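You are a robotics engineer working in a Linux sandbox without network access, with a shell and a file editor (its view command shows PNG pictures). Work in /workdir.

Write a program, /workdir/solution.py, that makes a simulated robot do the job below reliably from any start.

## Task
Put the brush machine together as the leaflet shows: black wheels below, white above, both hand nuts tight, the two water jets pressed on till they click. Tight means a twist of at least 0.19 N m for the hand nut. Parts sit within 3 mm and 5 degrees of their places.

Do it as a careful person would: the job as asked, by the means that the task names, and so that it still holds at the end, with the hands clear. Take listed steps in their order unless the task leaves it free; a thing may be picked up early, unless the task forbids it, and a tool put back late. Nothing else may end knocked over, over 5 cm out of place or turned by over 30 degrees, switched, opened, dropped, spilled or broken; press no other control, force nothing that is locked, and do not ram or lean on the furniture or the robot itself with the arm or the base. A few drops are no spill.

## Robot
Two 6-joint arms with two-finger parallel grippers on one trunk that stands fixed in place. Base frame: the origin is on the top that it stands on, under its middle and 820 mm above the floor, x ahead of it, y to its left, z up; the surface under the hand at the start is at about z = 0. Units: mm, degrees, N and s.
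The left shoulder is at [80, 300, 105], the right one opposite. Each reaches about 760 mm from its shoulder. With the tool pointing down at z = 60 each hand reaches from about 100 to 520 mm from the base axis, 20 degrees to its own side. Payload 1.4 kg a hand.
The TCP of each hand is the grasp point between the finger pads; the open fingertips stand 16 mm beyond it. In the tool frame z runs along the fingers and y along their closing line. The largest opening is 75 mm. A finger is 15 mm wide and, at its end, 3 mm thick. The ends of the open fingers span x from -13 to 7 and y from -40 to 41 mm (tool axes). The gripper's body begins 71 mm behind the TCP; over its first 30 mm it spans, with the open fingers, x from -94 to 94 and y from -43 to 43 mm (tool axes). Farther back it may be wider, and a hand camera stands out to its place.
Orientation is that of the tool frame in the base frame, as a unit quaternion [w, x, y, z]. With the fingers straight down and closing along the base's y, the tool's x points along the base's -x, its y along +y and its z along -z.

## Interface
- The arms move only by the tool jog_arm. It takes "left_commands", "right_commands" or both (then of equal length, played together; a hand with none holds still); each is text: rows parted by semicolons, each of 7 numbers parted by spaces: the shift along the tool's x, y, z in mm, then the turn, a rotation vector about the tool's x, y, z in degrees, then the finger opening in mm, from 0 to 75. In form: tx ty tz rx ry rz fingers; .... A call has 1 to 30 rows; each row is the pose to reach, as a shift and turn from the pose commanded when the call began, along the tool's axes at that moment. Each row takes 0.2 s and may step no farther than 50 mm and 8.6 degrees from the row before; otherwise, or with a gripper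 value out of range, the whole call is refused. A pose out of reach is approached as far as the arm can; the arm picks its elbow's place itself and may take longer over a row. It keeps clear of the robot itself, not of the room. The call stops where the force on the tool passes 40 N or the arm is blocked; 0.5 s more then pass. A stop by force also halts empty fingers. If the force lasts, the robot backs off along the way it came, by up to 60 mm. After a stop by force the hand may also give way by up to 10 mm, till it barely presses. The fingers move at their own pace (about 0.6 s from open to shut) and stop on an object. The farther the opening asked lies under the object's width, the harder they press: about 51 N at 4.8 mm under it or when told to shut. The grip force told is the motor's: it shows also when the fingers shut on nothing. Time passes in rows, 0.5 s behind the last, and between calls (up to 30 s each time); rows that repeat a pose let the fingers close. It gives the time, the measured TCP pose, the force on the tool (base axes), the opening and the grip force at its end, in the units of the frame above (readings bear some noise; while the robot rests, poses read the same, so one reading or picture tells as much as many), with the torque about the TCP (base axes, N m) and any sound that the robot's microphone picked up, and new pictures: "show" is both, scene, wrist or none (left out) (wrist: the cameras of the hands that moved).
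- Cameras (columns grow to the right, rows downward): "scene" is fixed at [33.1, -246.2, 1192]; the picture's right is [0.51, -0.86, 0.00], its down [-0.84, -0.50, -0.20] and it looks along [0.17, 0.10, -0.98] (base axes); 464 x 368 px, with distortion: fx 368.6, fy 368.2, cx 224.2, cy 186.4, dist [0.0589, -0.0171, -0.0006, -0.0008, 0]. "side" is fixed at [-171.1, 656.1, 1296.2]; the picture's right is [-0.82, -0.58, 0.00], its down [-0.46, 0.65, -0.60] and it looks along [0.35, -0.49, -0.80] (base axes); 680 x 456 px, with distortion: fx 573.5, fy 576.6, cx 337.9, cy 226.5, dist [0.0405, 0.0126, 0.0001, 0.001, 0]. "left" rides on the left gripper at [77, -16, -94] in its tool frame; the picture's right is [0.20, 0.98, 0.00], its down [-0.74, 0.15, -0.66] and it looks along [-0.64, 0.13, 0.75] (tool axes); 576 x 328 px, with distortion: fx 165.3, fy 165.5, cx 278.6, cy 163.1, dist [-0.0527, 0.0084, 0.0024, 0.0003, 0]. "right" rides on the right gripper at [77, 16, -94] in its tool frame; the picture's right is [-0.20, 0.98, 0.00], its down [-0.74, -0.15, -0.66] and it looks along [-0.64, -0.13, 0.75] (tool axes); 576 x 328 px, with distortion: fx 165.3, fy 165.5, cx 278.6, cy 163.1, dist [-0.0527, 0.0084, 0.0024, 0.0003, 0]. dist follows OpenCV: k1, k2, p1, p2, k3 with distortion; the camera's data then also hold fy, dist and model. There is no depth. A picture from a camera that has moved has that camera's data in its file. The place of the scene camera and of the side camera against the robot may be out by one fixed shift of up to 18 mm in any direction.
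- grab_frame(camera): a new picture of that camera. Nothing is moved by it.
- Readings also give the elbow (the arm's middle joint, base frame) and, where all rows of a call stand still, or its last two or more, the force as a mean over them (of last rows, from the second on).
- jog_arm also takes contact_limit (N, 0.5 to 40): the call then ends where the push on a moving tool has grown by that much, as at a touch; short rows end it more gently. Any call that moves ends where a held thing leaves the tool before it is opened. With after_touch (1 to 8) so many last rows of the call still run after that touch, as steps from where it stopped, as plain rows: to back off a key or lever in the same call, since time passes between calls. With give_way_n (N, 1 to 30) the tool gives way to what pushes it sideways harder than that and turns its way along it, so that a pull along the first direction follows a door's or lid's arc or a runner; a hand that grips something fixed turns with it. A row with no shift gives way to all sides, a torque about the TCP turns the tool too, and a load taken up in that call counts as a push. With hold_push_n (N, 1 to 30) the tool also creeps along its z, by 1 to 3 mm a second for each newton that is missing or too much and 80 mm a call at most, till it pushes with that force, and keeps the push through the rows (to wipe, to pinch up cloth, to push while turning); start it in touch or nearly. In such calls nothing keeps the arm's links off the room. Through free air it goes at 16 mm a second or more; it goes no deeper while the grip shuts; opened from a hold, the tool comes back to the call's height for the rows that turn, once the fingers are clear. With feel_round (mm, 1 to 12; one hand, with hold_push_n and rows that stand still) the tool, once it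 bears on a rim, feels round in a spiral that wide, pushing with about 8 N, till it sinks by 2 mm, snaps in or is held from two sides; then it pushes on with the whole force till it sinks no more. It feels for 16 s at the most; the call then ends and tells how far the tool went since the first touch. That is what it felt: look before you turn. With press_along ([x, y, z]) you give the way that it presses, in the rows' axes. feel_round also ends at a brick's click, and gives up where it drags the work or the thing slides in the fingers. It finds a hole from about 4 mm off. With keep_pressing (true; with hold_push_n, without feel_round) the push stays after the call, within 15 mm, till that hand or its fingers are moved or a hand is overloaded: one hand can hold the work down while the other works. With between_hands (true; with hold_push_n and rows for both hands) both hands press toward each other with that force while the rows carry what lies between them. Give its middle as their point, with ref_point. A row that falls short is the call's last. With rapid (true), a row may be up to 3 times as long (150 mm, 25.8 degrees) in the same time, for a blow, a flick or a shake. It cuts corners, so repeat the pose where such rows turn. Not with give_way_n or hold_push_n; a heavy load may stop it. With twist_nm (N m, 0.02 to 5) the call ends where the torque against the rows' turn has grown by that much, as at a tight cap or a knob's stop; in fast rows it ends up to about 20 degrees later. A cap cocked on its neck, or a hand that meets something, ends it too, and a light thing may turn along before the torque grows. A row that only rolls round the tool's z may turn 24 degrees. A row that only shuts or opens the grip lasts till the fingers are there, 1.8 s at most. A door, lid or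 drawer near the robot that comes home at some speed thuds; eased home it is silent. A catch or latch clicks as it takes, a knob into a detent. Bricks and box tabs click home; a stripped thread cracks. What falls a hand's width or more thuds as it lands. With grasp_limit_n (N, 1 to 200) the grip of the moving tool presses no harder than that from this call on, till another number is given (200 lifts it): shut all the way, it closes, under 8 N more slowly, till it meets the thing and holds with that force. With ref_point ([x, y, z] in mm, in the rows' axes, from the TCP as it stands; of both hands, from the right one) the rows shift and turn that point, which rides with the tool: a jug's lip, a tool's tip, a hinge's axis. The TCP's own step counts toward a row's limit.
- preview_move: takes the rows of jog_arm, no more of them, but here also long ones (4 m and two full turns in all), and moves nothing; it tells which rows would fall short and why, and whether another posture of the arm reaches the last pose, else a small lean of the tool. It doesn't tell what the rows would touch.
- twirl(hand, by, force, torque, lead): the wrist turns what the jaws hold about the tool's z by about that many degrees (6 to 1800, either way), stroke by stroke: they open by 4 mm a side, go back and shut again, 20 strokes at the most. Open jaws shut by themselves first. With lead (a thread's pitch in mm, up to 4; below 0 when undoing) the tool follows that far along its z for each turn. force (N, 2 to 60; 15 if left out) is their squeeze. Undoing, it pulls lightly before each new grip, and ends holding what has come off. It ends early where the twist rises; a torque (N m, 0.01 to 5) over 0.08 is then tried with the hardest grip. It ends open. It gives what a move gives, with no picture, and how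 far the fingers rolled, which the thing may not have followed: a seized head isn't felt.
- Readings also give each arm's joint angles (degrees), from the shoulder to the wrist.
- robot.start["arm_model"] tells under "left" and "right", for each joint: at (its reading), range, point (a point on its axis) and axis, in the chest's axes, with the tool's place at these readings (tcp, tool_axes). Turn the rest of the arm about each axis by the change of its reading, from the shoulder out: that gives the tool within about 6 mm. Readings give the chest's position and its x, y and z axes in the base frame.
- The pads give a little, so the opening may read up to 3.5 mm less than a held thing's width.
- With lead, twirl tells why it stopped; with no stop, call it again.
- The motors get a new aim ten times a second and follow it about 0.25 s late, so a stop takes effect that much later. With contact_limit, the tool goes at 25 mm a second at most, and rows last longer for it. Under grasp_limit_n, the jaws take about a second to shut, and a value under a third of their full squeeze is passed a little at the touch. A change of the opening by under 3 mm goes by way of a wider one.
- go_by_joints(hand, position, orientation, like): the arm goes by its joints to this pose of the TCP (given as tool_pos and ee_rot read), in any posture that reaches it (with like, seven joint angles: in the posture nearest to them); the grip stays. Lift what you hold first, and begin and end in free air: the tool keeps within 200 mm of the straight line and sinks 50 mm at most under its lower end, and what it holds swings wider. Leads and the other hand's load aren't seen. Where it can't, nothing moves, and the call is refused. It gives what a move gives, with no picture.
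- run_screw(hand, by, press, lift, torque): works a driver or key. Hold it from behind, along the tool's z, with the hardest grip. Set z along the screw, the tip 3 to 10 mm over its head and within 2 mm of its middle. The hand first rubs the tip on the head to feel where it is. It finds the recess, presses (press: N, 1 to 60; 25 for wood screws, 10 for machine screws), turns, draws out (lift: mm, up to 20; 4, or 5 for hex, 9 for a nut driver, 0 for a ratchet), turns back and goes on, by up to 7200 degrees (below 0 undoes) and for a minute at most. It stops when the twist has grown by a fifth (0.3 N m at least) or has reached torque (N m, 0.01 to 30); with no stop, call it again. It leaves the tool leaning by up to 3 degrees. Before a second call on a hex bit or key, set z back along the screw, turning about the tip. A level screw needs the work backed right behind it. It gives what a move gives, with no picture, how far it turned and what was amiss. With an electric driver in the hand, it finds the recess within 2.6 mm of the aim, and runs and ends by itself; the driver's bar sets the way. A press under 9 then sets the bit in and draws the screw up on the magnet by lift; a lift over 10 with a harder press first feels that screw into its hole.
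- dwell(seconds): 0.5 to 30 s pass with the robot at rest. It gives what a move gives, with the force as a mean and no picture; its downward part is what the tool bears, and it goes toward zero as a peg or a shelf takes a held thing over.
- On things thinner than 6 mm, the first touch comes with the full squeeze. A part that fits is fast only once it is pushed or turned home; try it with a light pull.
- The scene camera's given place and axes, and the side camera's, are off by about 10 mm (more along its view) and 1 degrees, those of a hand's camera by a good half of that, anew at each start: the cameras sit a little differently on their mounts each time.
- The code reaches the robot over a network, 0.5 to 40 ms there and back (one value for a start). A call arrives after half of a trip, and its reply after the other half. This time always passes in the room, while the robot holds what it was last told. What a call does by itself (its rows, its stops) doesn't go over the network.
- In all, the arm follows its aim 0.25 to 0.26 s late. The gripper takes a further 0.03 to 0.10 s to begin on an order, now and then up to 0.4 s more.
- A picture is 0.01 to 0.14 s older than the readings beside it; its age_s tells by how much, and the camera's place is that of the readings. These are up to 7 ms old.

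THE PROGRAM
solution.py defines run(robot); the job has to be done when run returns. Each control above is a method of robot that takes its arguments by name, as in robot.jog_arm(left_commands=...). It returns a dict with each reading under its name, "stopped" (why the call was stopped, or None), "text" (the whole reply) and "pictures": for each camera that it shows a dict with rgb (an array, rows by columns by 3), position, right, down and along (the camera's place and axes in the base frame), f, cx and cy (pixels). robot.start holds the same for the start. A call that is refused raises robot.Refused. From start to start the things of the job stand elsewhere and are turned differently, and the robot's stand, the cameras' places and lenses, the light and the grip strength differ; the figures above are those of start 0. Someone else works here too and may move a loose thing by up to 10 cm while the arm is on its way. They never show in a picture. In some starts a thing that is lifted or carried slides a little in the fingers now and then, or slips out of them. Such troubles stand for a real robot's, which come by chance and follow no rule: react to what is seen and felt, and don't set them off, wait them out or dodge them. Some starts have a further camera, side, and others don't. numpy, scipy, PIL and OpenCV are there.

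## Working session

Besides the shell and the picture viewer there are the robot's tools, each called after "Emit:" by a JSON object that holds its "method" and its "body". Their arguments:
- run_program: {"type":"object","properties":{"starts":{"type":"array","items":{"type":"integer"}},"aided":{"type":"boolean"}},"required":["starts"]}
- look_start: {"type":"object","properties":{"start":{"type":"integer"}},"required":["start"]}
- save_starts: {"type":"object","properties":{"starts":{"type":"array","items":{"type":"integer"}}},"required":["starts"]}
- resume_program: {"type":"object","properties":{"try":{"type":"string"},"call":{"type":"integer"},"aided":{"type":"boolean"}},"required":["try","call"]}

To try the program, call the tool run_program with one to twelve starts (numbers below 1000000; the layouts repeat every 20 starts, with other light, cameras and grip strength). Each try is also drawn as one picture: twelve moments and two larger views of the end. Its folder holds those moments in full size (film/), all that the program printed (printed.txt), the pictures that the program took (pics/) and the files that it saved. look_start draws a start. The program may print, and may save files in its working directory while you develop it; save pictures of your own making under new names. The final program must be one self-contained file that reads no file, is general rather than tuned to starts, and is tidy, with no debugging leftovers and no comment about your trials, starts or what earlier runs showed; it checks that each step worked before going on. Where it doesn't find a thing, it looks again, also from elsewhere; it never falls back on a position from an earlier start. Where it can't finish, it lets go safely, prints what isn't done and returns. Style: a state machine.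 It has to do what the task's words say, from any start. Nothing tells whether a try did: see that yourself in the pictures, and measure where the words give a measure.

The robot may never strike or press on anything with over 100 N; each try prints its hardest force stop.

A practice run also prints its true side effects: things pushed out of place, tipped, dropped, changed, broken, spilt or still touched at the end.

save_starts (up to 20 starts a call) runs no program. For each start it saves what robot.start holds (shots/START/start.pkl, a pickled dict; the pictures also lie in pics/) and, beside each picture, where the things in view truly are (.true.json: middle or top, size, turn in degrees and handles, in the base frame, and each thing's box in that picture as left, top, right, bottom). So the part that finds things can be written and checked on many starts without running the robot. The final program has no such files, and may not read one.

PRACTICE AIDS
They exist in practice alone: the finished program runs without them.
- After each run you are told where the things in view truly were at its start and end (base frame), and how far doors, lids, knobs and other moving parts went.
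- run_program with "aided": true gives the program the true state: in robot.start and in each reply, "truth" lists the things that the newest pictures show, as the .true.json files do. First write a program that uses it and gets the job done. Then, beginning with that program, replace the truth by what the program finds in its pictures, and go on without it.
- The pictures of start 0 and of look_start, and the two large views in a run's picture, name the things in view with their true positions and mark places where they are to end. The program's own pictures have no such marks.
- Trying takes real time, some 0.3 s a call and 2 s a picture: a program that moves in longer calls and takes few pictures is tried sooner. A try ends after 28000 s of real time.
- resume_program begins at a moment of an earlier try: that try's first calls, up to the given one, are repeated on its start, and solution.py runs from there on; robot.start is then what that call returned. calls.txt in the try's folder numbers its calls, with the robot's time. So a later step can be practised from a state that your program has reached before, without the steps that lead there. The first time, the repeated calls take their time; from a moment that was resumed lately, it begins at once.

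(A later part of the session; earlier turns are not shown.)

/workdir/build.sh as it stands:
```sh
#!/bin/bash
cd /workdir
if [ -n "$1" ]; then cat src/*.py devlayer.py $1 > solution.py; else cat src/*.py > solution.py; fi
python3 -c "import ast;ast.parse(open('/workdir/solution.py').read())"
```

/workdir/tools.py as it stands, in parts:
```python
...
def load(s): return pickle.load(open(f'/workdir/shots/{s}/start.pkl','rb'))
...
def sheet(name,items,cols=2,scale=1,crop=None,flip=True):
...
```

```bash
cd /workdir; cat src/f_world.py
```

```text
# ---------------------------------------------------------------------------
# The bench: what is known to be on it, how to look at it and how to get about on it
# ---------------------------------------------------------------------------

FAR_EDGE = 550.0                                   # nothing is looked for or carried beyond this x
SHELF = (360.0, 600.0)                             # x and z beyond both of which the shelf hangs
TUB = (255.0, 483.0, 150.0)                        # the wash tub stands beyond this x and y, and under this z
POLE_RADIUS = 75.0                                 # the camera pole stands at the origin
SHAPE_DOUBT = spread(0.2, 0.2, 0.2, 0.15, 0.15, 0.15)
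SEEN, RECOGNISED = 0.5, 0.6                        # share of the outline that shows a known thing, and a new one
CAMERA_BOX = grid(*[both(18)] * 3)
FINGER_POINTS = {side: np.vstack([body.filling(9) for body in FINGERS[side]]) for side in FINGERS}
PALM_POINTS = np.vstack([body.filling(16) for body in PALM])


def resting(kind, sideways, upward=0.3):
    """The sigmas of a thing that stands upright. The guard has some play in its clips."""
    turn = np.degrees(sideways / kind.reach) if kind.symmetry else 0.1
    return sideways, sideways, upward, 0.15, 1.5 if kind is GUARD else 0.15, turn


def sliding(kind):
    """The sigmas of a part's slide between the fingers, in level axes: mostly down and, for a long part, tipping."""
    return 1.2, 0.1, 3, 0.1, 4 if kind.symmetry == 180 else 1, 0.1


class Bench:
    def __init__(self, robot):
        self.robot, self.belief = robot, Belief()
        self.left, self.right = (Arm(robot, side, self.belief) for side in ("left", "right"))
        self.things, self.machine = [], None

    def of_kind(self, kind):
        return [thing for thing in self.things if thing.kind is kind]

    def add(self, kind, placed, sigmas):
        self.things.append(Thing(self.belief, kind, placed, sigmas))
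        return self.things[-1]

    def other(self, arm):
        return self.left if arm is self.right else self.right

    # Looking

    def picture(self, arm):
        reply = self.robot.grab_frame(camera=arm.side)
        view = View(reply["pictures"][arm.side])
        arm.listen(reply)
        arm.take_pose(view.stated @ inverse(arm.stated_mount), arm.angles)
        return view

    def hands_in_view(self, arm):
        """The arm's own fingers and palm, then those of the other, as (shape, pose) pairs in the camera's axes."""
        other = inverse(arm.camera.place()) @ self.other(arm).place()
        pairs = [(shape, inverse(arm.camera.pose) @ placed) for shape, placed in arm.bodies()]
        return pairs + [(shape, other @ placed) for shape, placed in self.other(arm).bodies() if other[2, 3] > 150]

    def setup(self, arm, things):
        """The things as (shape, pose) pairs in the camera's axes, their rows, and their covariance there."""
        poses, rows = zip(*(thing.seen_from(arm.camera) for thing in things))
        rows = np.vstack(rows)
        pairs = [(thing.kind.shape, placed) for thing, placed in zip(things, poses)]
        return pairs, rows, self.belief.expected(rows, block_diag(*[SHAPE_DOUBT] * len(things)))

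    def align(self, arm, view, things, scene):
        """Bring the belief roughly onto the picture, moving the things as one."""
        pairs, rows, expected = self.setup(arm, things)
        back = inverse(pairs[0][1])
        edges = joined([edges._replace(points=apply(back @ placed, edges.points),
                                       outward=edges.outward @ (back @ placed)[:3, :3].T)
                        for edges, (_, placed) in zip(outlines(view, pairs, scene, 5), pairs)])
        if len(edges.points) > 10:
            self.belief.learn(rows[:6], expected[:6, :6], best_step(view, edges, pairs[0][1], expected[:6, :6]))

    def measure(self, arm, view, things, scene):
        """Fit the things to the picture, and learn from those that are found. Gives each one's support."""
        support = {}
        while things:
            pairs, rows, expected = self.setup(arm, things)
            result = fit(view, pairs, expected, scene)
            support.update({thing: result.support[n] for n, thing in enumerate(things) if result.counts[n] > 8})
            missed = [n for n, thing in enumerate(things) if support.get(thing, 1) < 0.7 * SEEN]
            if not missed:
                self.belief.learn(rows, expected, result.steps, result.covariance)
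                break
            scene = scene + [pairs[n] for n in missed]
            things = [thing for n, thing in enumerate(things) if n not in missed]
        return support

    def in_sight(self, arm, view):
        """The things in the picture, but for the guard in the camera's own hand, which shows only its edge."""
        back = inverse(arm.camera.place())
        near = [(thing, apply(back @ thing.place(), thing.kind.points)) for thing in self.things
                if not (thing.kind is GUARD and thing is arm.held)]
        return [thing for thing, points in near
                if (view.holds(view.pixels(points)) & (points[:, 2] > 20) & (points[:, 2] < 380)).any()]

    def around(self, arm, view, thing):
        """All else that the picture may show, as (shape, pose) pairs."""
        others = [other for other in self.in_sight(arm, view) if other is not thing]
        return self.hands_in_view(arm) + [(other.kind.shape, other.seen_from(arm.camera)[0]) for other in others]

    def retrace(self, arm, view, part):
        """Follow a held part if the picture shows that it has slid in the fingers."""
        scene = self.around(arm, view, part)
        pairs, rows, expected = self.setup(arm, [part])
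        (shape, placed), = pairs
        turned = step_axes(placed @ inverse(part.pose))
        wide = expected + turned @ part.play(sliding(part.kind), part.parent.level()) @ turned.T
        stayed, (step, moved) = fit(view, pairs, expected, scene), refit(view, shape, placed, wide, scene)
        if moved.support[0] < max(stayed.support[0] + 0.1, 0.9 * SEEN) or moved.counts[0] < 8:
            return False
        part.loosen(sliding(part.kind), part.parent.level())
        self.belief.learn(rows, wide, step)
        return True

    def look(self, arm, lead=None, view=None):
        """Take a picture and learn from it. A leading thing is first searched for within its whole doubt."""
        view = view or self.picture(arm)
        for thing in self.in_sight(arm, view):
            if isinstance(thing.parent, Arm):
                self.retrace(arm, view, thing)
        if lead:
            self.align(arm, view, [lead], self.around(arm, view, lead))
        return view, self.measure(arm, view, self.in_sight(arm, view), self.hands_in_view(arm))

    def calibrate_camera(self, arm):
        """Find where the camera sits on the hand, from the fingers at several openings."""
        fingers = [Thing(self.belief, Kind("finger", shape, None, None), pose(), [0.1] * 6, arm)
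                   for shape in FINGERS.values()]
        for opening in (FULL_OPENING, 45, 20, FULL_OPENING):
            arm.fingers(opening)
            view = self.picture(arm)
            for finger, (_, placed) in zip(fingers, arm.bodies()):
                finger.restart(placed, [0.1] * 6, arm)
            self.align(arm, view, fingers, self.hands_in_view(arm)[2:])
            support = self.measure(arm, view, fingers, self.hands_in_view(arm)[2:])
        if min(support.get(finger, 0) for finger in fingers) < SEEN:
            raise Trouble(f"the {arm.side} camera does not show its fingers")

    # Finding

    def free_spots(self, kind, centre, half, levels):
        """Places for the kind around the centre that no known thing takes up.

        The guard is sought only on the side of the arm that fits it, since the tub's wall looks much like it.
        """
        step = np.clip(kind.reach / 10, 2.5, 7)
        spots = grid(centre[0] + span(half, step), centre[1] + span(half, step), levels)
        limits = FAR_EDGE + 10 - kind.points[:, :2].max(0).min(), 0 if kind is GUARD else TUB[1] + 10
        spots = spots[(spots[:, 0] > 80) & (spots[:, :2] < limits).all(1)]
        for thing in self.things:
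            local = np.abs(apply(inverse(thing.place()), spots)[:, :2])
            if thing.kind.symmetry == 180:
                outside = (local - thing.kind.points[:, :2].max(0)).max(1)
            else:
                outside = np.linalg.norm(local, axis=1) - thing.kind.reach
            spots = spots[(outside > 0.6 * kind.points[:, :2].max(0).min()) | isinstance(thing.parent, Arm)]
        return spots

    def sighting(self, arm, view, kind, spots):
        """The upright pose, on one of the spots, at which the arm's picture shows a thing of the kind; or None."""
        camera, hands = arm.camera.place(), self.hands_in_view(arm)
        back = inverse(camera)
        scene = hands + [(thing.kind.shape, back @ thing.place()) for thing in self.in_sight(arm, view)
                         if thing.kind is not kind or kind.count > 1]
        seen = apply(back, spots)
        near = (seen[:, 2] > 30) & (seen[:, 2] < max(300, 2.5 * kind.reach))
        spots = spots[near & view.holds(view.pixels(seen), -20)]
        if not len(spots):
            return None
        best, best_support = None, RECOGNISED + 0.1 * (kind is MACHINE)
        for placed in itertools.islice(candidates(view, camera, kind, spots, view.uncovered(hands)), 4):
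            rows = lever(placed[:3, 3] - camera[:3, 3]) @ arm.camera.rows()
            doubt = step_axes(back) @ self.belief.expected(rows, spread(*resting(kind, 3, 2))) @ step_axes(back).T
            step, result = refit(view, kind.shape, back @ placed, doubt, scene)
            whole = outline(view, kind.shape, back @ placed, whole=True).weight.sum()
            support = result.support[0] * min(1, result.counts[0] / whole / 0.65)
            if support > best_support:
                found = camera @ nudged(back @ placed, step)
                best, best_support = upright((*found[:2, 3], placed[2, 3]), yaw_of(found)), support
        return best

    def find(self, arm, view, kind, centre, half, levels=(BOARD,)):
        """Look for one more thing of the kind in the arm's picture, around the centre."""
        placed = self.sighting(arm, view, kind, self.free_spots(kind, centre, half, levels))
        return None if placed is None else self.add(kind, placed, resting(kind, 5, 0.3 if len(levels) == 1 else 8))

    def find_on_guide(self, arm, view, step):
        """Look for the step's part on the machine, anywhere between its seat and the mouth of its guide."""
        frame = self.machine.place()
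        beside = span(2 + step.kind.reach / 12, 2)
        spots = apply(frame, step.seat + grid(beside, beside, np.arange(0, step.mouth + 3, 2)))
        placed = self.sighting(arm, view, step.kind, spots)
        if placed is None:
            return None
        part = self.add(step.kind, placed, [1] * 6)
        part.restart(inverse(frame) @ placed, resting(step.kind, 1, 1.5), self.machine)
        return part

    def find_machine(self, arm, view):
        """Look for the machine base all over the picture. To an arm not yet known it may seem too high or low."""
        deck = BOARD + DECK_HEIGHT
        placed = self.sighting(arm, view, MACHINE, grid(np.arange(150, FAR_EDGE, 7), span(500, 7), deck + span(24, 12)))
        if placed is None:
            return False
        self.machine = self.machine or self.add(MACHINE, placed, [1] * 6)
        self.machine.restart(upright((*placed[:2, 3], deck), yaw_of(placed)), (20, 20, 0.3, 0.1, 0.1, 3))
        return self.look(arm, self.machine, view)[1].get(self.machine, 0) > RECOGNISED

    # Getting about

    def bulk(self, arm, width=None, laden=True):
        """Points all over the hand and what it holds, in tool axes."""
        width = arm.width if width is None else width
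        points = [FINGER_POINTS[side] + (0, side * width / 2, 0) for side in FINGERS]
        points += [PALM_POINTS, apply(arm.camera.pose, CAMERA_BOX)]
        if arm.held and laden:
            points.append(apply(arm.held.pose, arm.held.kind.points))
        return np.vstack(points)

    def standing(self, ignored):
        return [thing for thing in self.things if thing not in ignored and not isinstance(thing.parent, Arm)]

    def clearance(self, points, ignored=()):
        """The least distance from these points to the tub and the things on the bench, up to 30 mm."""
        least = min(30.0, ((TUB - points) * (1, 1, -1)).max(1).min())
        for thing in self.standing(ignored):
            local = apply(inverse(thing.place()), points)
            low, high = thing.kind.points.min(0) - 37, thing.kind.points.max(0) + 37
            local = local[((local > low) & (local < high)).all(1)]
            for body in thing.kind.solids if len(local) else ():
                near = local[np.linalg.norm(local - body.centre, axis=1) < body.radius + least]
                if len(near):
                    least = min(least, body.distance(near).min())
        return least

    def hand_clearance(self, bulk, tool, ignored=()):
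        """The clearance of a hand at this pose, also from a thing thin enough to pass between the palm's points."""
        back = inverse(tool)
        points = np.vstack([apply(back @ thing.place(), thing.kind.points) for thing in self.standing(ignored)])
        return min(self.clearance(apply(tool, bulk), ignored), *(body.distance(points).min() for body in PALM))

    def room(self, bulk, tool):
        """Clearance for travelling: from the things, the boards, the far edge, the shelf and the pole."""
        points = apply(tool, bulk)
        return min(self.clearance(points), points[:, 2].min() - BOARD, FAR_EDGE + 25 - points[:, 0].max(),
                   (SHELF - points[:, ::2]).max(1).min(), np.linalg.norm(points[:, :2], axis=1).min() - POLE_RADIUS)

    @staticmethod
    def raised(arm, angles, height, inward):
        """Angles for the tool above where these have it and drawn in, leaning and moved as much as its reach asks."""
        tool = arm.place(angles)
        outward = upright(yaw=arm.bearing(tool[:3, 3]))
        ways = grid(range(0, 41, 8), (0, 30, 60, 100, -35, -70))
        for lean, more in sorted(ways, key=lambda way: way[0] + abs(way[1]) / 2):
            step = step_axes(outward) @ (-inward - more, 0, max(height - tool[2, 3], 0), 0, -lean, 0)
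            via = arm.angles_for(nudged(tool, step), angles)
            if arm.chain.leeway(via) > 2:
                return via
        return None

    def routes(self, arm, end):
        """Paths of angles by which the arm can get to the end: low and straight ones first, then by its rest pose."""
        start, levels = arm.angles, [arm.place(angles)[2, 3] for angles in (arm.angles, end)]
        raised = lru_cache(None)(lambda which, height, inward: self.raised(arm, (start, end)[which], height, inward))
        ways = grid(np.arange(min(levels), 430, 25), (0, 70, 140), (0, 50, 100))
        ways = sorted(ways[ways[:, 2] <= ways[:, 1]], key=lambda way: way @ (1, 2, 1))
        for middle, (height, inward, rise) in itertools.product(([], [arm.angles_for(arm.rest_pose)]), ways):
            out, back = ([raised(which, min(level + rise, height), 0)] * bool(rise) + [raised(which, height, inward)]
                         for which, level in enumerate(levels))
            postures = [start, *out, *middle, *back[::-1], end]
            if all(angles is not None for angles in postures):
                path = [angles for first, last in itertools.pairwise(postures)
                        for angles in np.linspace(first, last, int(np.abs(last - first).max() / 4) + 2)[1:]]
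                if all(arm.chain.leeway(angles) >= min(0, arm.chain.leeway(start)) for angles in path):
                    yield path

    def travel(self, arm, goal, opening=None):
        """Take the hand through free air to the goal: well clear of things or, failing that, just clear of them."""
        arm.synchronise()
        end = arm.angles_for(goal)
        if arm.chain.leeway(end) < 0:
            raise Trouble(f"the {arm.side} arm cannot reach")
        bulk = self.bulk(arm, max(arm.width, opening or 0))
        ends = [(tool[:3, 3], self.room(bulk, tool)) for tool in (arm.place(), goal)]

        def free(tool, margin, widening):
            """Near its ends a path needs little more room than they have."""
            narrowed = (room - 3 + widening * norm(tool[:3, 3] - spot) for spot, room in ends)
            return self.room(bulk, tool) > min(margin, *narrowed)

        for margin, widening in ((20, 1 / 6), (6, 1 / 40)):
            for path in self.routes(arm, end):
                if all(free(arm.place(angles), margin, widening) for angles in path):
                    arm.follow(path, opening)
                    return
        raise Trouble(f"no free way for the {arm.side} arm")

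    def park(self, arm):
        if norm(gap(arm.rest_pose, arm.place())[:3]) > 25:
            self.travel(arm, arm.rest_pose)

    def view_from(self, arm, position, yaw, pitch, lead=None):
        """Look from there, with the hand as much higher as the things ask, and leaning as its reach asks."""
        bulk = self.bulk(arm)
        for rise, more in itertools.product(range(0, 160, 20), range(pitch, 65, 5)):
            tool = leaning(np.add(position, (0, 0, rise)), yaw, more)
            if self.room(bulk, tool) > 15 and arm.chain.leeway(arm.angles_for(tool)) > 2:
                self.travel(arm, tool)
                break
        return self.look(arm, lead)
```

```bash
cd /workdir; ./build.sh; cp solution.py old/solution_018.py; cp -r src old/src_018; awk 'length>120' solution.py | wc -l; wc -l solution.py; grep -n -i -E "truth|pickle|open\(|debug|trial|start [0-9]" solution.py; python3 -c "import solution; print(solution.run)"
```

```text
0
2034 solution.py
<function run at 0x7f532195a020>
```

Emit:
{"method": "run_program", "body": {"starts": [143,148,150,152,155,157]}}

```text
start 143: the program ran to its end; ended at 1966 s after 923 calls; force stops 0; side effects: none; picture: runs/018_start143/film.png
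truly, at the start (base frame, mm): brush machine base middle [354.0, -166.0, 113.0], turned -90.0 degrees; splash pan middle [430.0, 329.0, 21.0], turned -86.0 degrees; sole brush middle [424.0, -361.0, 30.0], turned -90.0 degrees; splash guard middle [519.0, -466.0, 70.0], turned -90.0 degrees; black brush wheel middle [313.0, 386.0, 29.0], turned -86.0 degrees; spacer ring middle [229.0, 380.0, 19.0], turned -86.0 degrees; white brush wheel middle [429.0, -449.0, 29.0], turned -90.0 degrees; clamp disc middle [331.0, -376.0, 17.0], turned -90.0 degrees; black brush wheel middle [321.0, 266.0, 29.0], turned -86.0 degrees; spacer ring middle [234.0, 310.0, 19.0], turned -86.0 degrees; white brush wheel middle [429.0, -554.0, 29.0], turned -90.0 degrees; clamp disc middle [331.0, -456.0, 17.0], turned -90.0 degrees; hand nut middle [267.0, -476.0, 23.0], turned -90.0 degrees; water jet middle [238.0, 245.0, 27.0], turned -86.0 degrees; hand nut middle [267.0, -556.0, 23.0], turned -90.0 degrees; water jet middle [242.0, 191.0, 27.0], turned -86.0 degrees
truly, at the end (base frame, mm): brush machine base middle [354.0, -166.0, 113.0], turned -90.0 degrees; splash pan middle [354.0, -166.0, 91.0], turned 90.0 degrees; sole brush middle [354.0, -166.0, 103.0], turned -90.0 degrees; splash guard middle [428.0, -165.0, 140.0], turned 90.0 degrees; black brush wheel middle [354.0, -92.0, 119.0], turned -126.0 degrees; spacer ring middle [354.0, -92.0, 143.0], turned 134.0 degrees; white brush wheel middle [354.0, -241.0, 167.0], turned -52.0 degrees; clamp disc middle [354.0, -241.0, 188.0], turned -79.0 degrees; black brush wheel middle [354.0, -241.0, 119.0], turned -137.0 degrees; spacer ring middle [354.0, -241.0, 143.0], turned -144.0 degrees; white brush wheel middle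 [354.0, -91.0, 167.0], turned -31.0 degrees; clamp disc middle [354.0, -91.0, 188.0], turned -40.0 degrees; hand nut middle [354.0, -241.0, 205.0], turned -19.0 degrees; water jet middle [278.0, -198.0, 105.0], turned -156.0 degrees; hand nut middle [354.0, -91.0, 205.0], turned 5.0 degrees; water jet middle [278.0, -134.0, 105.0], turned -127.0 degrees
The water jet has clicked on.
The water jet has clicked on.
pick: the spacer ring is not between the fingers
The hand nut is tight: the wrist reads 1.02 N m.
The hand nut is tight: the wrist reads 0.99 N m.
lower: the splash guard has missed its guide
The brush machine is together.

start 148: the program ran to its end; ended at 582 s after 237 calls; force stops 0; side effects: none; picture: runs/018_start148/film.png
truly, at the start (base frame, mm): brush machine base middle [354.0, -166.0, 113.0], turned -90.0 degrees; splash pan middle [480.0, 327.0, 21.0], turned -90.0 degrees; sole brush middle [424.0, -361.0, 30.0], turned -90.0 degrees; splash guard middle [519.0, -466.0, 70.0], turned -90.0 degrees; black brush wheel middle [368.0, 393.0, 29.0], turned -90.0 degrees; spacer ring middle [284.0, 393.0, 19.0], turned -90.0 degrees; white brush wheel middle [429.0, -449.0, 29.0], turned -90.0 degrees; clamp disc middle [331.0, -376.0, 17.0], turned -90.0 degrees; black brush wheel middle [367.0, 273.0, 29.0], turned -90.0 degrees; spacer ring middle [283.0, 323.0, 19.0], turned -90.0 degrees; white brush wheel middle [429.0, -554.0, 29.0], turned -90.0 degrees; clamp disc middle [331.0, -456.0, 17.0], turned -90.0 degrees; hand nut middle [267.0, -476.0, 23.0], turned -90.0 degrees; water jet middle [283.0, 258.0, 27.0], turned -90.0 degrees; hand nut middle [267.0, -556.0, 23.0], turned -90.0 degrees; water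 jet middle [283.0, 203.0, 27.0], turned -90.0 degrees
truly, at the end (base frame, mm): brush machine base middle [354.0, -166.0, 113.0], turned -90.0 degrees; splash pan middle [223.0, 51.0, 9.0], turned -180.0 degrees; sole brush middle [424.0, -361.0, 30.0], turned -90.0 degrees; splash guard middle [519.0, -466.0, 70.0], turned -90.0 degrees; black brush wheel middle [368.0, 393.0, 29.0], turned -90.0 degrees; spacer ring middle [284.0, 393.0, 19.0], turned -90.0 degrees; white brush wheel middle [429.0, -449.0, 29.0], turned -90.0 degrees; clamp disc middle [331.0, -376.0, 17.0], turned -90.0 degrees; black brush wheel middle [367.0, 273.0, 29.0], turned -90.0 degrees; spacer ring middle [283.0, 323.0, 19.0], turned -90.0 degrees; white brush wheel middle [429.0, -554.0, 29.0], turned -90.0 degrees; clamp disc middle [331.0, -456.0, 17.0], turned -90.0 degrees; hand nut middle [267.0, -476.0, 23.0], turned -90.0 degrees; water jet middle [283.0, 258.0, 27.0], turned -90.0 degrees; hand nut middle [267.0, -556.0, 23.0], turned -90.0 degrees; water jet middle [283.0, 203.0, 27.0], turned -90.0 degrees
set_down: the left arm was stopped: stopped in row 10 (left hand): the held thing left the tool; the commanded pose is now the measured one
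search: the splash pan is nowhere to be seen
search: the splash pan is nowhere to be seen
Not done: splash pan, sole brush, water jet, water jet, black wheel, black wheel, spacer ring, spacer ring, white wheel, white wheel, clamp disc, clamp disc, hand nut, hand nut, splash guard

start 150: the program ran to its end; ended at 1985 s after 917 calls; force stops 0; side effects: none; picture: runs/018_start150/film.png
truly, at the start (base frame, mm): brush machine base middle [354.0, -166.0, 113.0], turned -90.0 degrees; splash pan middle [473.0, 339.0, 21.0], turned -93.0 degrees; sole brush middle [424.0, -361.0, 30.0], turned -90.0 degrees; splash guard middle [519.0, -466.0, 70.0], turned -90.0 degrees; black brush wheel middle [364.0, 410.0, 29.0], turned -93.0 degrees; spacer ring middle [280.0, 415.0, 19.0], turned -93.0 degrees; white brush wheel middle [429.0, -449.0, 29.0], turned -90.0 degrees; clamp disc middle [331.0, -376.0, 17.0], turned -90.0 degrees; black brush wheel middle [357.0, 290.0, 29.0], turned -93.0 degrees; spacer ring middle [276.0, 345.0, 19.0], turned -93.0 degrees; white brush wheel middle [429.0, -554.0, 29.0], turned -90.0 degrees; clamp disc middle [331.0, -456.0, 17.0], turned -90.0 degrees; hand nut middle [267.0, -476.0, 23.0], turned -90.0 degrees; water jet middle [273.0, 280.0, 27.0], turned -93.0 degrees; hand nut middle [267.0, -556.0, 23.0], turned -90.0 degrees; water jet middle [270.0, 225.0, 27.0], turned -93.0 degrees
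truly, at the end (base frame, mm): brush machine base middle [354.0, -166.0, 113.0], turned -90.0 degrees; splash pan middle [354.0, -166.0, 91.0], turned 90.0 degrees; sole brush middle [353.0, -166.0, 103.0], turned -90.0 degrees; splash guard middle [428.0, -166.0, 140.0], turned 90.0 degrees; black brush wheel middle [354.0, -92.0, 119.0], turned -168.0 degrees; spacer ring middle [354.0, -92.0, 143.0], turned 137.0 degrees; white brush wheel middle [354.0, -241.0, 167.0], turned -53.0 degrees; clamp disc middle [354.0, -241.0, 188.0], turned -81.0 degrees; black brush wheel middle [354.0, -241.0, 119.0], turned 173.0 degrees; spacer ring middle [354.0, -241.0, 143.0], turned 173.0 degrees; white brush wheel middle [354.0, -92.0, 167.0], turned -21.0 degrees; clamp disc middle [354.0, -92.0, 188.0], turned -39.0 degrees; hand nut middle [354.0, -241.0, 205.0], turned -20.0 degrees; water jet middle [278.0, -198.0, 105.0], turned 157.0 degrees; hand nut middle [354.0, -91.0, 205.0], turned 0.0 degrees; water jet middle [278.0, -134.0, 105.0], turned -114.0 degrees
The water jet has clicked on.
The water jet has clicked on.
The hand nut is tight: the wrist reads 0.64 N m.
The hand nut is tight: the wrist reads 0.61 N m.
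The brush machine is together.

start 152: the program ran to its end; ended at 1813 s after 816 calls; force stops 0; side effects: none; picture: runs/018_start152/film.png
truly, at the start (base frame, mm): brush machine base middle [354.0, -166.0, 113.0], turned -90.0 degrees; splash pan middle [442.0, 332.0, 21.0], turned -90.0 degrees; sole brush middle [424.0, -361.0, 30.0], turned -90.0 degrees; splash guard middle [519.0, -466.0, 70.0], turned -90.0 degrees; black brush wheel middle [330.0, 397.0, 29.0], turned -90.0 degrees; spacer ring middle [246.0, 398.0, 19.0], turned -90.0 degrees; white brush wheel middle [429.0, -449.0, 29.0], turned -90.0 degrees; clamp disc middle [331.0, -376.0, 17.0], turned -90.0 degrees; black brush wheel middle [329.0, 277.0, 29.0], turned -90.0 degrees; spacer ring middle [245.0, 328.0, 19.0], turned -90.0 degrees; white brush wheel middle [429.0, -554.0, 29.0], turned -90.0 degrees; clamp disc middle [331.0, -456.0, 17.0], turned -90.0 degrees; hand nut middle [267.0, -476.0, 23.0], turned -90.0 degrees; water jet middle [245.0, 263.0, 27.0], turned -90.0 degrees; hand nut middle [267.0, -556.0, 23.0], turned -90.0 degrees; water jet middle [245.0, 208.0, 27.0], turned -90.0 degrees
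truly, at the end (base frame, mm): brush machine base middle [354.0, -166.0, 113.0], turned -90.0 degrees; splash pan middle [355.0, -166.0, 91.0], turned 90.0 degrees; sole brush middle [355.0, -167.0, 103.0], turned -90.0 degrees; splash guard middle [428.0, -167.0, 140.0], turned 90.0 degrees; black brush wheel middle [355.0, -92.0, 119.0], turned 168.0 degrees; spacer ring middle [354.0, -92.0, 143.0], turned 129.0 degrees; white brush wheel middle [355.0, -241.0, 167.0], turned -60.0 degrees; clamp disc middle [354.0, -242.0, 188.0], turned -80.0 degrees; black brush wheel middle [354.0, -242.0, 119.0], turned -152.0 degrees; spacer ring middle [354.0, -242.0, 143.0], turned 86.0 degrees; white brush wheel middle [355.0, -91.0, 167.0], turned -25.0 degrees; clamp disc middle [354.0, -92.0, 188.0], turned -37.0 degrees; hand nut middle [354.0, -241.0, 205.0], turned -9.0 degrees; water jet middle [278.0, -198.0, 105.0], turned 159.0 degrees; hand nut middle [354.0, -91.0, 205.0], turned 14.0 degrees; water jet middle [278.0, -134.0, 105.0], turned -131.0 degrees
The water jet has clicked on.
The water jet has clicked on.
The hand nut is tight: the wrist reads 0.70 N m.
The hand nut is tight: the wrist reads 1.15 N m.
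The brush machine is together.

start 155: the program ran to its end; ended at 1957 s after 894 calls; force stops 0; side effects: none; picture: runs/018_start155/film.png
truly, at the start (base frame, mm): brush machine base middle [354.0, -168.0, 113.0], turned -90.0 degrees; splash pan middle [456.0, 330.0, 21.0], turned -92.0 degrees; sole brush middle [424.0, -362.0, 30.0], turned -90.0 degrees; splash guard middle [519.0, -467.0, 70.0], turned -90.0 degrees; black brush wheel middle [346.0, 399.0, 29.0], turned -92.0 degrees; spacer ring middle [262.0, 402.0, 19.0], turned -92.0 degrees; white brush wheel middle [429.0, -450.0, 29.0], turned -90.0 degrees; clamp disc middle [331.0, -377.0, 17.0], turned -90.0 degrees; black brush wheel middle [341.0, 279.0, 29.0], turned -92.0 degrees; spacer ring middle [259.0, 332.0, 19.0], turned -92.0 degrees; white brush wheel middle [429.0, -555.0, 29.0], turned -90.0 degrees; clamp disc middle [331.0, -457.0, 17.0], turned -90.0 degrees; hand nut middle [267.0, -477.0, 23.0], turned -90.0 degrees; water jet middle [257.0, 267.0, 27.0], turned -92.0 degrees; hand nut middle [267.0, -557.0, 23.0], turned -90.0 degrees; water jet middle [254.0, 212.0, 27.0], turned -92.0 degrees
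truly, at the end (base frame, mm): brush machine base middle [354.0, -168.0, 113.0], turned -91.0 degrees; splash pan middle [355.0, -168.0, 91.0], turned 89.0 degrees; sole brush middle [355.0, -168.0, 103.0], turned -91.0 degrees; splash guard middle [428.0, -167.0, 140.0], turned 90.0 degrees; black brush wheel middle [355.0, -93.0, 119.0], turned -174.0 degrees; spacer ring middle [355.0, -92.0, 143.0], turned -118.0 degrees; white brush wheel middle [354.0, -242.0, 167.0], turned -60.0 degrees; clamp disc middle [354.0, -242.0, 188.0], turned -81.0 degrees; black brush wheel middle [353.0, -242.0, 119.0], turned 157.0 degrees; spacer ring middle [353.0, -242.0, 143.0], turned -175.0 degrees; white brush wheel middle [355.0, -93.0, 167.0], turned -22.0 degrees; clamp disc middle [355.0, -92.0, 188.0], turned -39.0 degrees; hand nut middle [353.0, -243.0, 205.0], turned -21.0 degrees; water jet middle [278.0, -199.0, 105.0], turned 157.0 degrees; hand nut middle [355.0, -93.0, 205.0], turned 4.0 degrees; water jet middle [278.0, -135.0, 105.0], turned -133.0 degrees
The water jet has clicked on.
The water jet has clicked on.
The hand nut is tight: the wrist reads 0.75 N m.
The hand nut is tight: the wrist reads 0.97 N m.
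The brush machine is together.

start 157: the program ran to its end; ended at 1875 s after 826 calls; force stops 0; side effects: none; picture: runs/018_start157/film.png
truly, at the start (base frame, mm): brush machine base middle [354.0, -166.0, 113.0], turned -90.0 degrees; splash pan middle [459.0, 319.0, 21.0], turned -90.0 degrees; sole brush middle [424.0, -361.0, 30.0], turned -90.0 degrees; splash guard middle [519.0, -466.0, 70.0], turned -90.0 degrees; black brush wheel middle [346.0, 385.0, 29.0], turned -90.0 degrees; spacer ring middle [262.0, 385.0, 19.0], turned -90.0 degrees; white brush wheel middle [429.0, -449.0, 29.0], turned -90.0 degrees; clamp disc middle [331.0, -376.0, 17.0], turned -90.0 degrees; black brush wheel middle [345.0, 265.0, 29.0], turned -90.0 degrees; spacer ring middle [262.0, 315.0, 19.0], turned -90.0 degrees; white brush wheel middle [429.0, -554.0, 29.0], turned -90.0 degrees; clamp disc middle [331.0, -456.0, 17.0], turned -90.0 degrees; hand nut middle [267.0, -476.0, 23.0], turned -90.0 degrees; water jet middle [261.0, 250.0, 27.0], turned -90.0 degrees; hand nut middle [267.0, -556.0, 23.0], turned -90.0 degrees; water jet middle [261.0, 195.0, 27.0], turned -90.0 degrees
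truly, at the end (base frame, mm): brush machine base middle [354.0, -166.0, 113.0], turned -90.0 degrees; splash pan middle [355.0, -166.0, 91.0], turned 90.0 degrees; sole brush middle [355.0, -166.0, 103.0], turned -90.0 degrees; splash guard middle [429.0, -166.0, 140.0], turned 90.0 degrees; black brush wheel middle [355.0, -92.0, 119.0], turned -161.0 degrees; spacer ring middle [355.0, -92.0, 143.0], turned -111.0 degrees; white brush wheel middle [355.0, -241.0, 167.0], turned -51.0 degrees; clamp disc middle [355.0, -241.0, 188.0], turned -80.0 degrees; black brush wheel middle [355.0, -241.0, 119.0], turned 160.0 degrees; spacer ring middle [355.0, -241.0, 143.0], turned 120.0 degrees; white brush wheel middle [355.0, -91.0, 167.0], turned -21.0 degrees; clamp disc middle [355.0, -92.0, 188.0], turned -40.0 degrees; hand nut middle [354.0, -241.0, 205.0], turned -15.0 degrees; water jet middle [278.0, -198.0, 105.0], turned -160.0 degrees; hand nut middle [355.0, -91.0, 205.0], turned 10.0 degrees; water jet middle [279.0, -134.0, 105.0], turned -130.0 degrees
The water jet has clicked on.
The water jet has clicked on.
The hand nut is tight: the wrist reads 0.83 N m.
The hand nut is tight: the wrist reads 0.62 N m.
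The brush machine is together.
```

```bash
cd /workdir; ls runs/018_start148 runs/018_start148/pics | head -120 | tr '\n' ' '; sed -n 55,125p runs/018_start148/calls.txt | cut -c1-110; cat replay.py
```

```text
runs/018_start148: calls.txt film film.png pics printed.txt solution.py  runs/018_start148/pics: 000_left.json 000_left.png 000_right.json 000_right.png 000_scene.json 000_scene.png 000_side.json 000_side.png 007_right.json 007_right.png 009_right.json 009_right.png 012_right.json 012_right.png 014_right.json 014_right.png 023_left.json 023_left.png 025_left.json 025_left.png 027_left.json 027_left.png 030_left.json 030_left.png 034_right.json 034_right.png 037_right.json 037_right.png 039_right.json 039_right.png 042_right.json 042_right.png 045_right.json 045_right.png 049_left.json 049_left.png 051_left.json 051_left.png 054_left.json 054_left.png 057_left.json 057_left.png 059_left.json 059_left.png 063_right.json 063_right.png 066_right.json 066_right.png 069_right.json 069_right.png 075_left.json 075_left.png 078_left.json 078_left.png 085_left.json 085_left.png 089_left.json 089_left.png 103_right.json 103_right.png 104_right.json 104_right.png 106_right.json 106_right.png 110_left.json 110_left.png 115_right.json 115_right.png 120_left.json 120_left.png 124_right.json 124_right.png 128_left.json 128_left.png 132_right.json 132_right.png 134_right.json 134_right.png 138_left.json 138_left.png 140_left.json 140_left.png 144_right.json 144_right.png 147_left.json 147_left.png 151_right.json 151_right.png 153_right.json 153_right.png 156_left.json 156_left.png 159_left.json 159_left.png 162_right.json 162_right.png 165_left.json 165_left.png 169_right.json 169_right.png 171_right.json 171_right.png 174_left.json 174_left.png 177_left.json 177_left.png 180_right.json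 180_right.png 183_left.json 183_left.png 187_right.json 55 98.8 s jog_arm
56 102.2 s jog_arm
57 106.3 s jog_arm
58 106.3 s grab_frame
59 107.8 s jog_arm
60 109.4 s jog_arm
61 109.4 s grab_frame
62 113.5 s jog_arm
63 117.4 s jog_arm
64 121.3 s jog_arm
65 123.0 s jog_arm
66 123.0 s grab_frame
67 125.2 s jog_arm
68 130.1 s jog_arm
69 130.2 s grab_frame
70 133.0 s jog_arm
71 133.8 s go_by_joints
72 135.1 s jog_arm
73 136.1 s jog_arm
74 137.6 s jog_arm
75 138.9 s jog_arm
76 144.3 s jog_arm
77 145.1 s go_by_joints
78 151.8 s jog_arm
79 152.9 s jog_arm
80 153.0 s grab_frame
81 154.3 s grab_frame
82 157.4 s jog_arm
83 157.4 s grab_frame
84 165.6 s jog_arm
85 170.6 s jog_arm
86 170.6 s grab_frame
87 177.2 s jog_arm
88 184.6 s jog_arm
89 185.8 s jog_arm
90 185.8 s grab_frame
91 193.9 s jog_arm
92 195.1 s jog_arm
93 199.4 s jog_arm
94 199.5 s grab_frame
95 205.1 s jog_arm
96 210.7 s jog_arm
97 210.8 s grab_frame
98 217.5 s jog_arm
99 221.2 s jog_arm
100 221.2 s grab_frame
101 226.2 s jog_arm
102 232.4 s jog_arm
103 232.5 s grab_frame
104 238.5 s jog_arm
105 238.5 s grab_frame
106 244.5 s jog_arm
107 247.9 s jog_arm
108 247.9 s grab_frame
109 252.4 s jog_arm
110 252.4 s grab_frame
111 257.8 s jog_arm
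112 261.6 s jog_arm
113 261.7 s grab_frame
114 267.0 s jog_arm
115 270.2 s jog_arm
116 270.2 s grab_frame
117 274.6 s jog_arm
118 278.3 s jog_arm
119 278.4 s grab_frame
120 282.2 s jog_arm
121 282.3 s grab_frame
122 287.2 s jog_arm
123 289.9 s jog_arm
124 289.9 s grab_frame
125 293.4 s jog_arm
"""replay(run, upto=None, src=None): re-run a try's program on its logged replies. Gives the namespace and the looks."""
import sys, pickle, glob, os, io, contextlib, numpy as np, cv2
from tools import sheet, save
class Done(BaseException): pass
class Replay:
    class Refused(Exception): pass
    def __init__(s,L,upto): s.start=L['start']; s.L=L['log']; s.n=0; s.upto=upto or len(s.L)
    def __getattr__(s,name):
        def call(**kw):
            if s.n>=min(s.upto,len(s.L)): raise Done
            nm,k,e=s.L[s.n]; s.n+=1
            if nm!=name: print('DIVERGED at',s.n,nm,name,file=sys.stderr); raise Done
            if 'refused' in e: raise s.Refused(e['refused'])
            e=dict(e)
            if e.get('pictures'): e['pictures']={c:{**p,'rgb':cv2.imdecode(np.frombuffer(p['rgb'],np.uint8),1)} for c,p in e['pictures'].items()}
            return e
        return call
def folder(run): return sorted(glob.glob(f'/workdir/runs/{run}'))[0]
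def log(run): return pickle.load(open(folder(run)+'/log.pkl','rb'))
def replay(run,upto=None,src=None,quiet=True,patch=None,keep=None):
    path=src or folder(run)+'/solution.py'; G={}
    exec(compile(open(path).read(),path,'exec'),G)
    R=Replay(log(run),upto); looks={}; G['looks']=looks
    old=G['Bench'].look
    def look(b,arm,*a,**k):
        r=old(b,arm,*a,**k); view=r[0]
        if keep is None or R.n in keep: looks[R.n]=dict(view=view,names=[t.kind.name for t in b.in_sight(arm,view)],pairs=[(t.kind.shape,t.seen_from(arm.camera)[0]) for t in b.in_sight(arm,view)],hand=(getattr(b,'hands_in_view',None) or b.hand_in_view)(arm),camera=arm.camera.place(),tool=arm.place())
        return r
    G['Bench'].look=look
    init=G['Job'].__init__
    def ini(j,*a): G['J']=j; init(j,*a)
    G['Job'].__init__=ini
    if patch: patch(G)
    G['Rec'].dump=lambda s:None
    cwd=os.getcwd(); os.chdir('/workdir/tmp')
    try:
        with contextlib.redirect_stdout(io.StringIO() if quiet else sys.stdout): G['run'](R)
    except Done: pass
    os.chdir(cwd)
    return G
def overlay(G,view,pairs,scene=(),scale=2,crop=None,gamma=.7,marks=True):
    im=(255*(view.rgb/255)**gamma).astype(np.uint8); im=cv2.resize(im,None,fx=scale,fy=scale,interpolation=cv2.INTER_CUBIC)
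    for e,(s,T) in zip(G['outlines'](view,pairs,scene),pairs) if marks else ():
        if not len(e.points): continue
        px=G['edge_pixels'](view,e,T)[0]; nr,way,m=G['match_edges'](view,e,T,1)
        for p,w,mm in zip(px,way,m):
            cv2.circle(im,tuple(np.round(((p+.5)*scale-.5)*4).astype(int)),4,(0,255,0) if abs(w)<1.2 and mm>.25 else (255,0,255),-1,cv2.LINE_AA,2)
    if crop: im=im[int(crop[1]*scale):int(crop[3]*scale),int(crop[0]*scale):int(crop[2]*scale)]
    return im
def show(G,ns,name='v.png',cols=2,**k):
    sheet(name,[(n,overlay(G,G['looks'][n]['view'],G['looks'][n]['pairs'],G['looks'][n]['hand'],**k)) for n in ns],cols)
def raw(run,ns,name='v.png',cols=2,scale=2,crop=None,gamma=.7):
    L=log(run)['log']; it=[]
    for n in ns:
        p=list(L[n-1][2]['pictures'].values())[0]; im=cv2.imdecode(np.frombuffer(p['rgb'],np.uint8),1)
        it.append((n,(255*(im/255)**gamma).astype(np.uint8)))
    sheet(name,it,cols,scale,crop)
if __name__=='__main__':
    ns=[int(x) for x in sys.argv[2].split(',')]; opt=eval('dict(%s)'%(sys.argv[3] if len(sys.argv)>3 else ''))
    if opt.pop('raw',0): raw(sys.argv[1],ns,**opt)
    else: show(replay(sys.argv[1],max(ns)+1,keep=ns),ns,**opt)
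```

View /workdir/runs/018_start148/film.png

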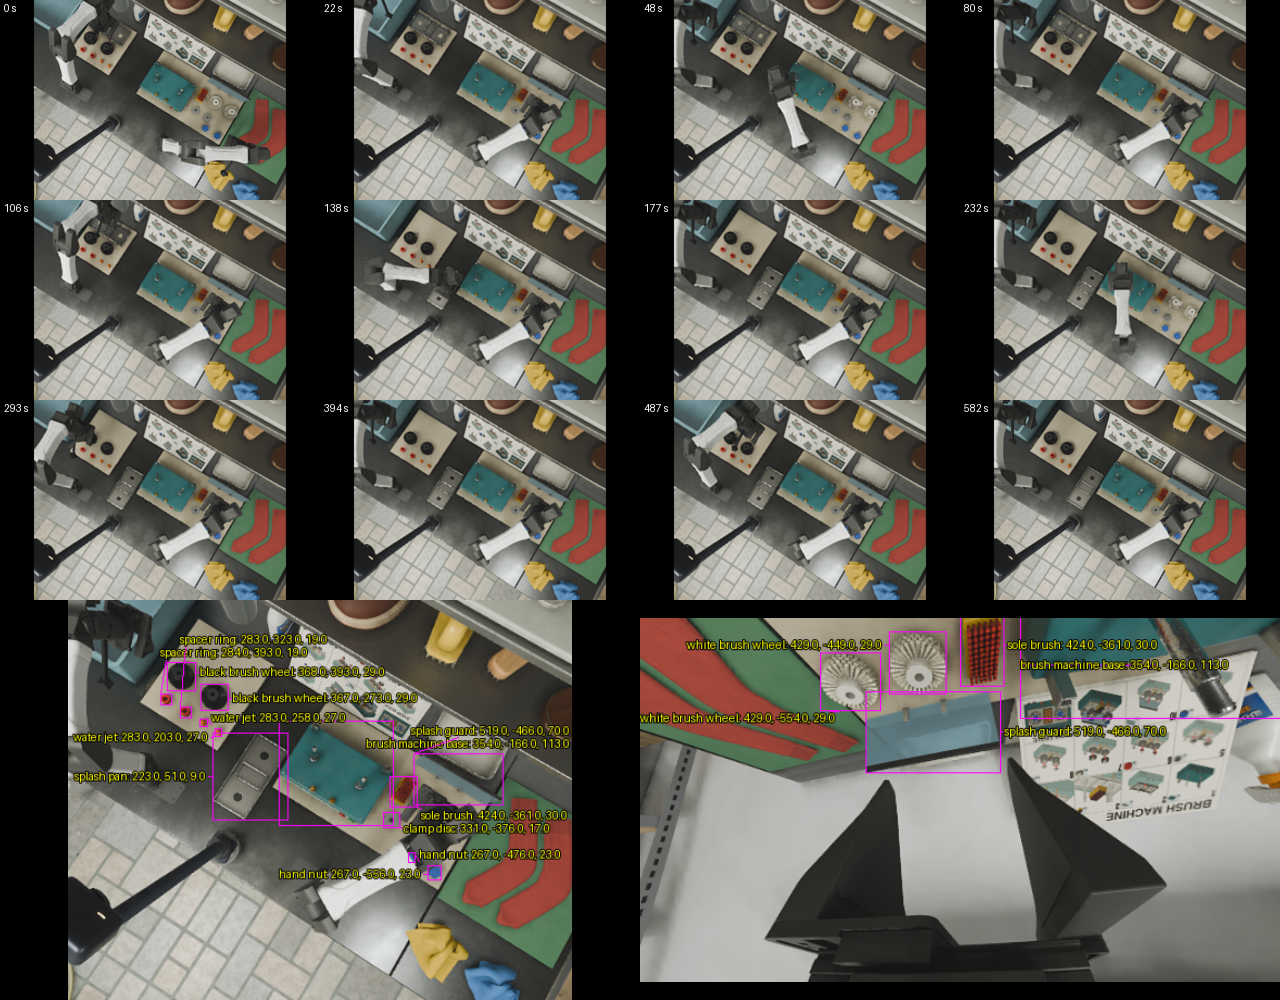

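```bash
cd /workdir; ls runs/018_start148/pics/*.png | wc -l; ls runs/018_start148/pics/*.png | sed 's/.*\///' | tr '\n' ' '; python3 - <<'E'
import glob,json,cv2,numpy as np
from tools import sheet
fs=sorted(glob.glob('runs/018_start148/pics/*.png'))
fs=[f for f in fs if 85<=int(f.split('/')[-1][:3])<=134]
it=[]
for f in fs:
    j=json.load(open(f[:-4]+'.json')); print(f.split('/')[-1], np.round(j['position']), np.round(j['along'],2))
    it.append((f.split('/')[-1],cv2.imread(f)[...,::-1].copy()))
sheet('v.png',it,3,1)
E
cat tools.py; ls tmp/v.png v.png
```

```text
87
000_left.png 000_right.png 000_scene.png 000_side.png 007_right.png 009_right.png 012_right.png 014_right.png 023_left.png 025_left.png 027_left.png 030_left.png 034_right.png 037_right.png 039_right.png 042_right.png 045_right.png 049_left.png 051_left.png 054_left.png 057_left.png 059_left.png 063_right.png 066_right.png 069_right.png 075_left.png 078_left.png 085_left.png 089_left.png 103_right.png 104_right.png 106_right.png 110_left.png 115_right.png 120_left.png 124_right.png 128_left.png 132_right.png 134_right.png 138_left.png 140_left.png 144_right.png 147_left.png 151_right.png 153_right.png 156_left.png 159_left.png 162_right.png 165_left.png 169_right.png 171_right.png 174_left.png 177_left.png 180_right.png 183_left.png 187_right.png 189_right.png 191_right.png 195_right.png 196_right.png 199_right.png 203_left.png 208_right.png 213_left.png 216_right.png 220_left.png 223_right.png 225_right.png 229_left.png 231_left.png 234_right.png 238_left.png 241_right.png 243_right.png 246_left.png 248_left.png 252_right.png 255_left.png 258_right.png 260_right.png 264_left.png 266_left.png 269_right.png 272_left.png 275_right.png 278_right.png 280_right.png 085_left.png [385. 314. 104.] [ 0.82  0.11 -0.56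]
089_left.png [210. 139. 137.] [ 0.12 -0.83 -0.54]
103_right.png [154. -68. 220.] [ 0.47  0.63 -0.62]
104_right.png [154. -68. 220.] [ 0.47  0.63 -0.62]
106_right.png [ 163. -108.  215.] [ 0.53  0.57 -0.63]
110_left.png [138. 204. 213.] [ 0.64 -0.47 -0.61]
115_right.png [ 220. -104.  117.] [0.78 0.6  0.18]
120_left.png [221. 180. 213.] [ 0.73 -0.33 -0.6 ]
124_right.png [ 136. -203.  217.] [ 0.65  0.43 -0.63]
128_left.png [105. 270. 266.] [ 0.83 -0.15 -0.53]
132_right.png [ 216. -178.  208.] [ 0.77  0.3  -0.56]
134_right.png [310. -80. 272.] [ 0.8   0.44 -0.41]
import pickle, json, numpy as np, cv2, os, glob
STARTS=[0,1,2,3,4,5,7,8,9,10,11,12,13,14,15,17,18,19]
def load(s): return pickle.load(open(f'/workdir/shots/{s}/start.pkl','rb'))
def truth(s):
    out={}
    allt=[]
    for c in ['scene','side','left','right']:
        p=f'/workdir/shots/{s}/pics/000_{c}.true.json'
        if os.path.exists(p):
            for t in json.load(open(p))['things']:
                k=(t['name'],tuple(t['centre']))
                if k not in out: out[k]=t
    return list(out.values())
def save(name,rgb,scale=1):
    if scale!=1: rgb=cv2.resize(rgb,None,fx=scale,fy=scale,interpolation=cv2.INTER_CUBIC)
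    cv2.imwrite('/workdir/tmp/'+name,rgb[...,::-1])
def camK(c): return np.array([[c['f'],0,c['cx']],[0,c['fy'],c['cy']],[0,0,1.]])
def camR(c): return np.array([c['right'],c['down'],c['along']],float).T
def ray(c,uv):
    x=cv2.undistortPoints(np.array([[uv]],float),camK(c),np.array(c['dist'],float))[0,0]
    d=camR(c)@np.r_[x,1]; return np.array(c['position'],float),d/np.linalg.norm(d)
def tri(*obs):
    A=np.zeros((3,3));b=np.zeros(3)
    for c,uv in obs:
        o,d=ray(c,uv); M=np.eye(3)-np.outer(d,d); A+=M;b+=M@o
    return np.linalg.solve(A,b)
def onz(c,uv,z):
    o,d=ray(c,uv); return o+d*(z-o[2])/d[2]
def runlog(n):
    d=sorted(glob.glob(f'/workdir/runs/{n}*'))[0]
    return pickle.load(open(d+'/log.pkl','rb'))
def pics(L):
    return [(i,e['tag'],c,p) for i,e in enumerate(L['log']) if e.get('pictures') for c,p in e['pictures'].items()]
def sheet(name,items,cols=2,scale=1,crop=None,flip=True):
    ims=[]
    for t,im in items:
        if crop: im=im[crop[1]:crop[3],crop[0]:crop[2]]
        if flip: im=im[::-1,::-1]
        im=cv2.resize(np.ascontiguousarray(im),None,fx=scale,fy=scale,interpolation=cv2.INTER_CUBIC)
        cv2.putText(im,str(t),(3,14),0,.5,(255,0,255),1); ims.append(im)
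    h=max(i.shape[0] for i in ims); w=max(i.shape[1] for i in ims)
    ims=[np.pad(i,((0,h-i.shape[0]),(0,w-i.shape[1]),(0,0))) for i in ims]
    while len(ims)%cols: ims.append(ims[0]*0)
    save(name,np.vstack([np.hstack(ims[i:i+cols]) for i in range(0,len(ims),cols)]))
tmp/v.pngls: cannot access 'v.png': No such file or directory
```

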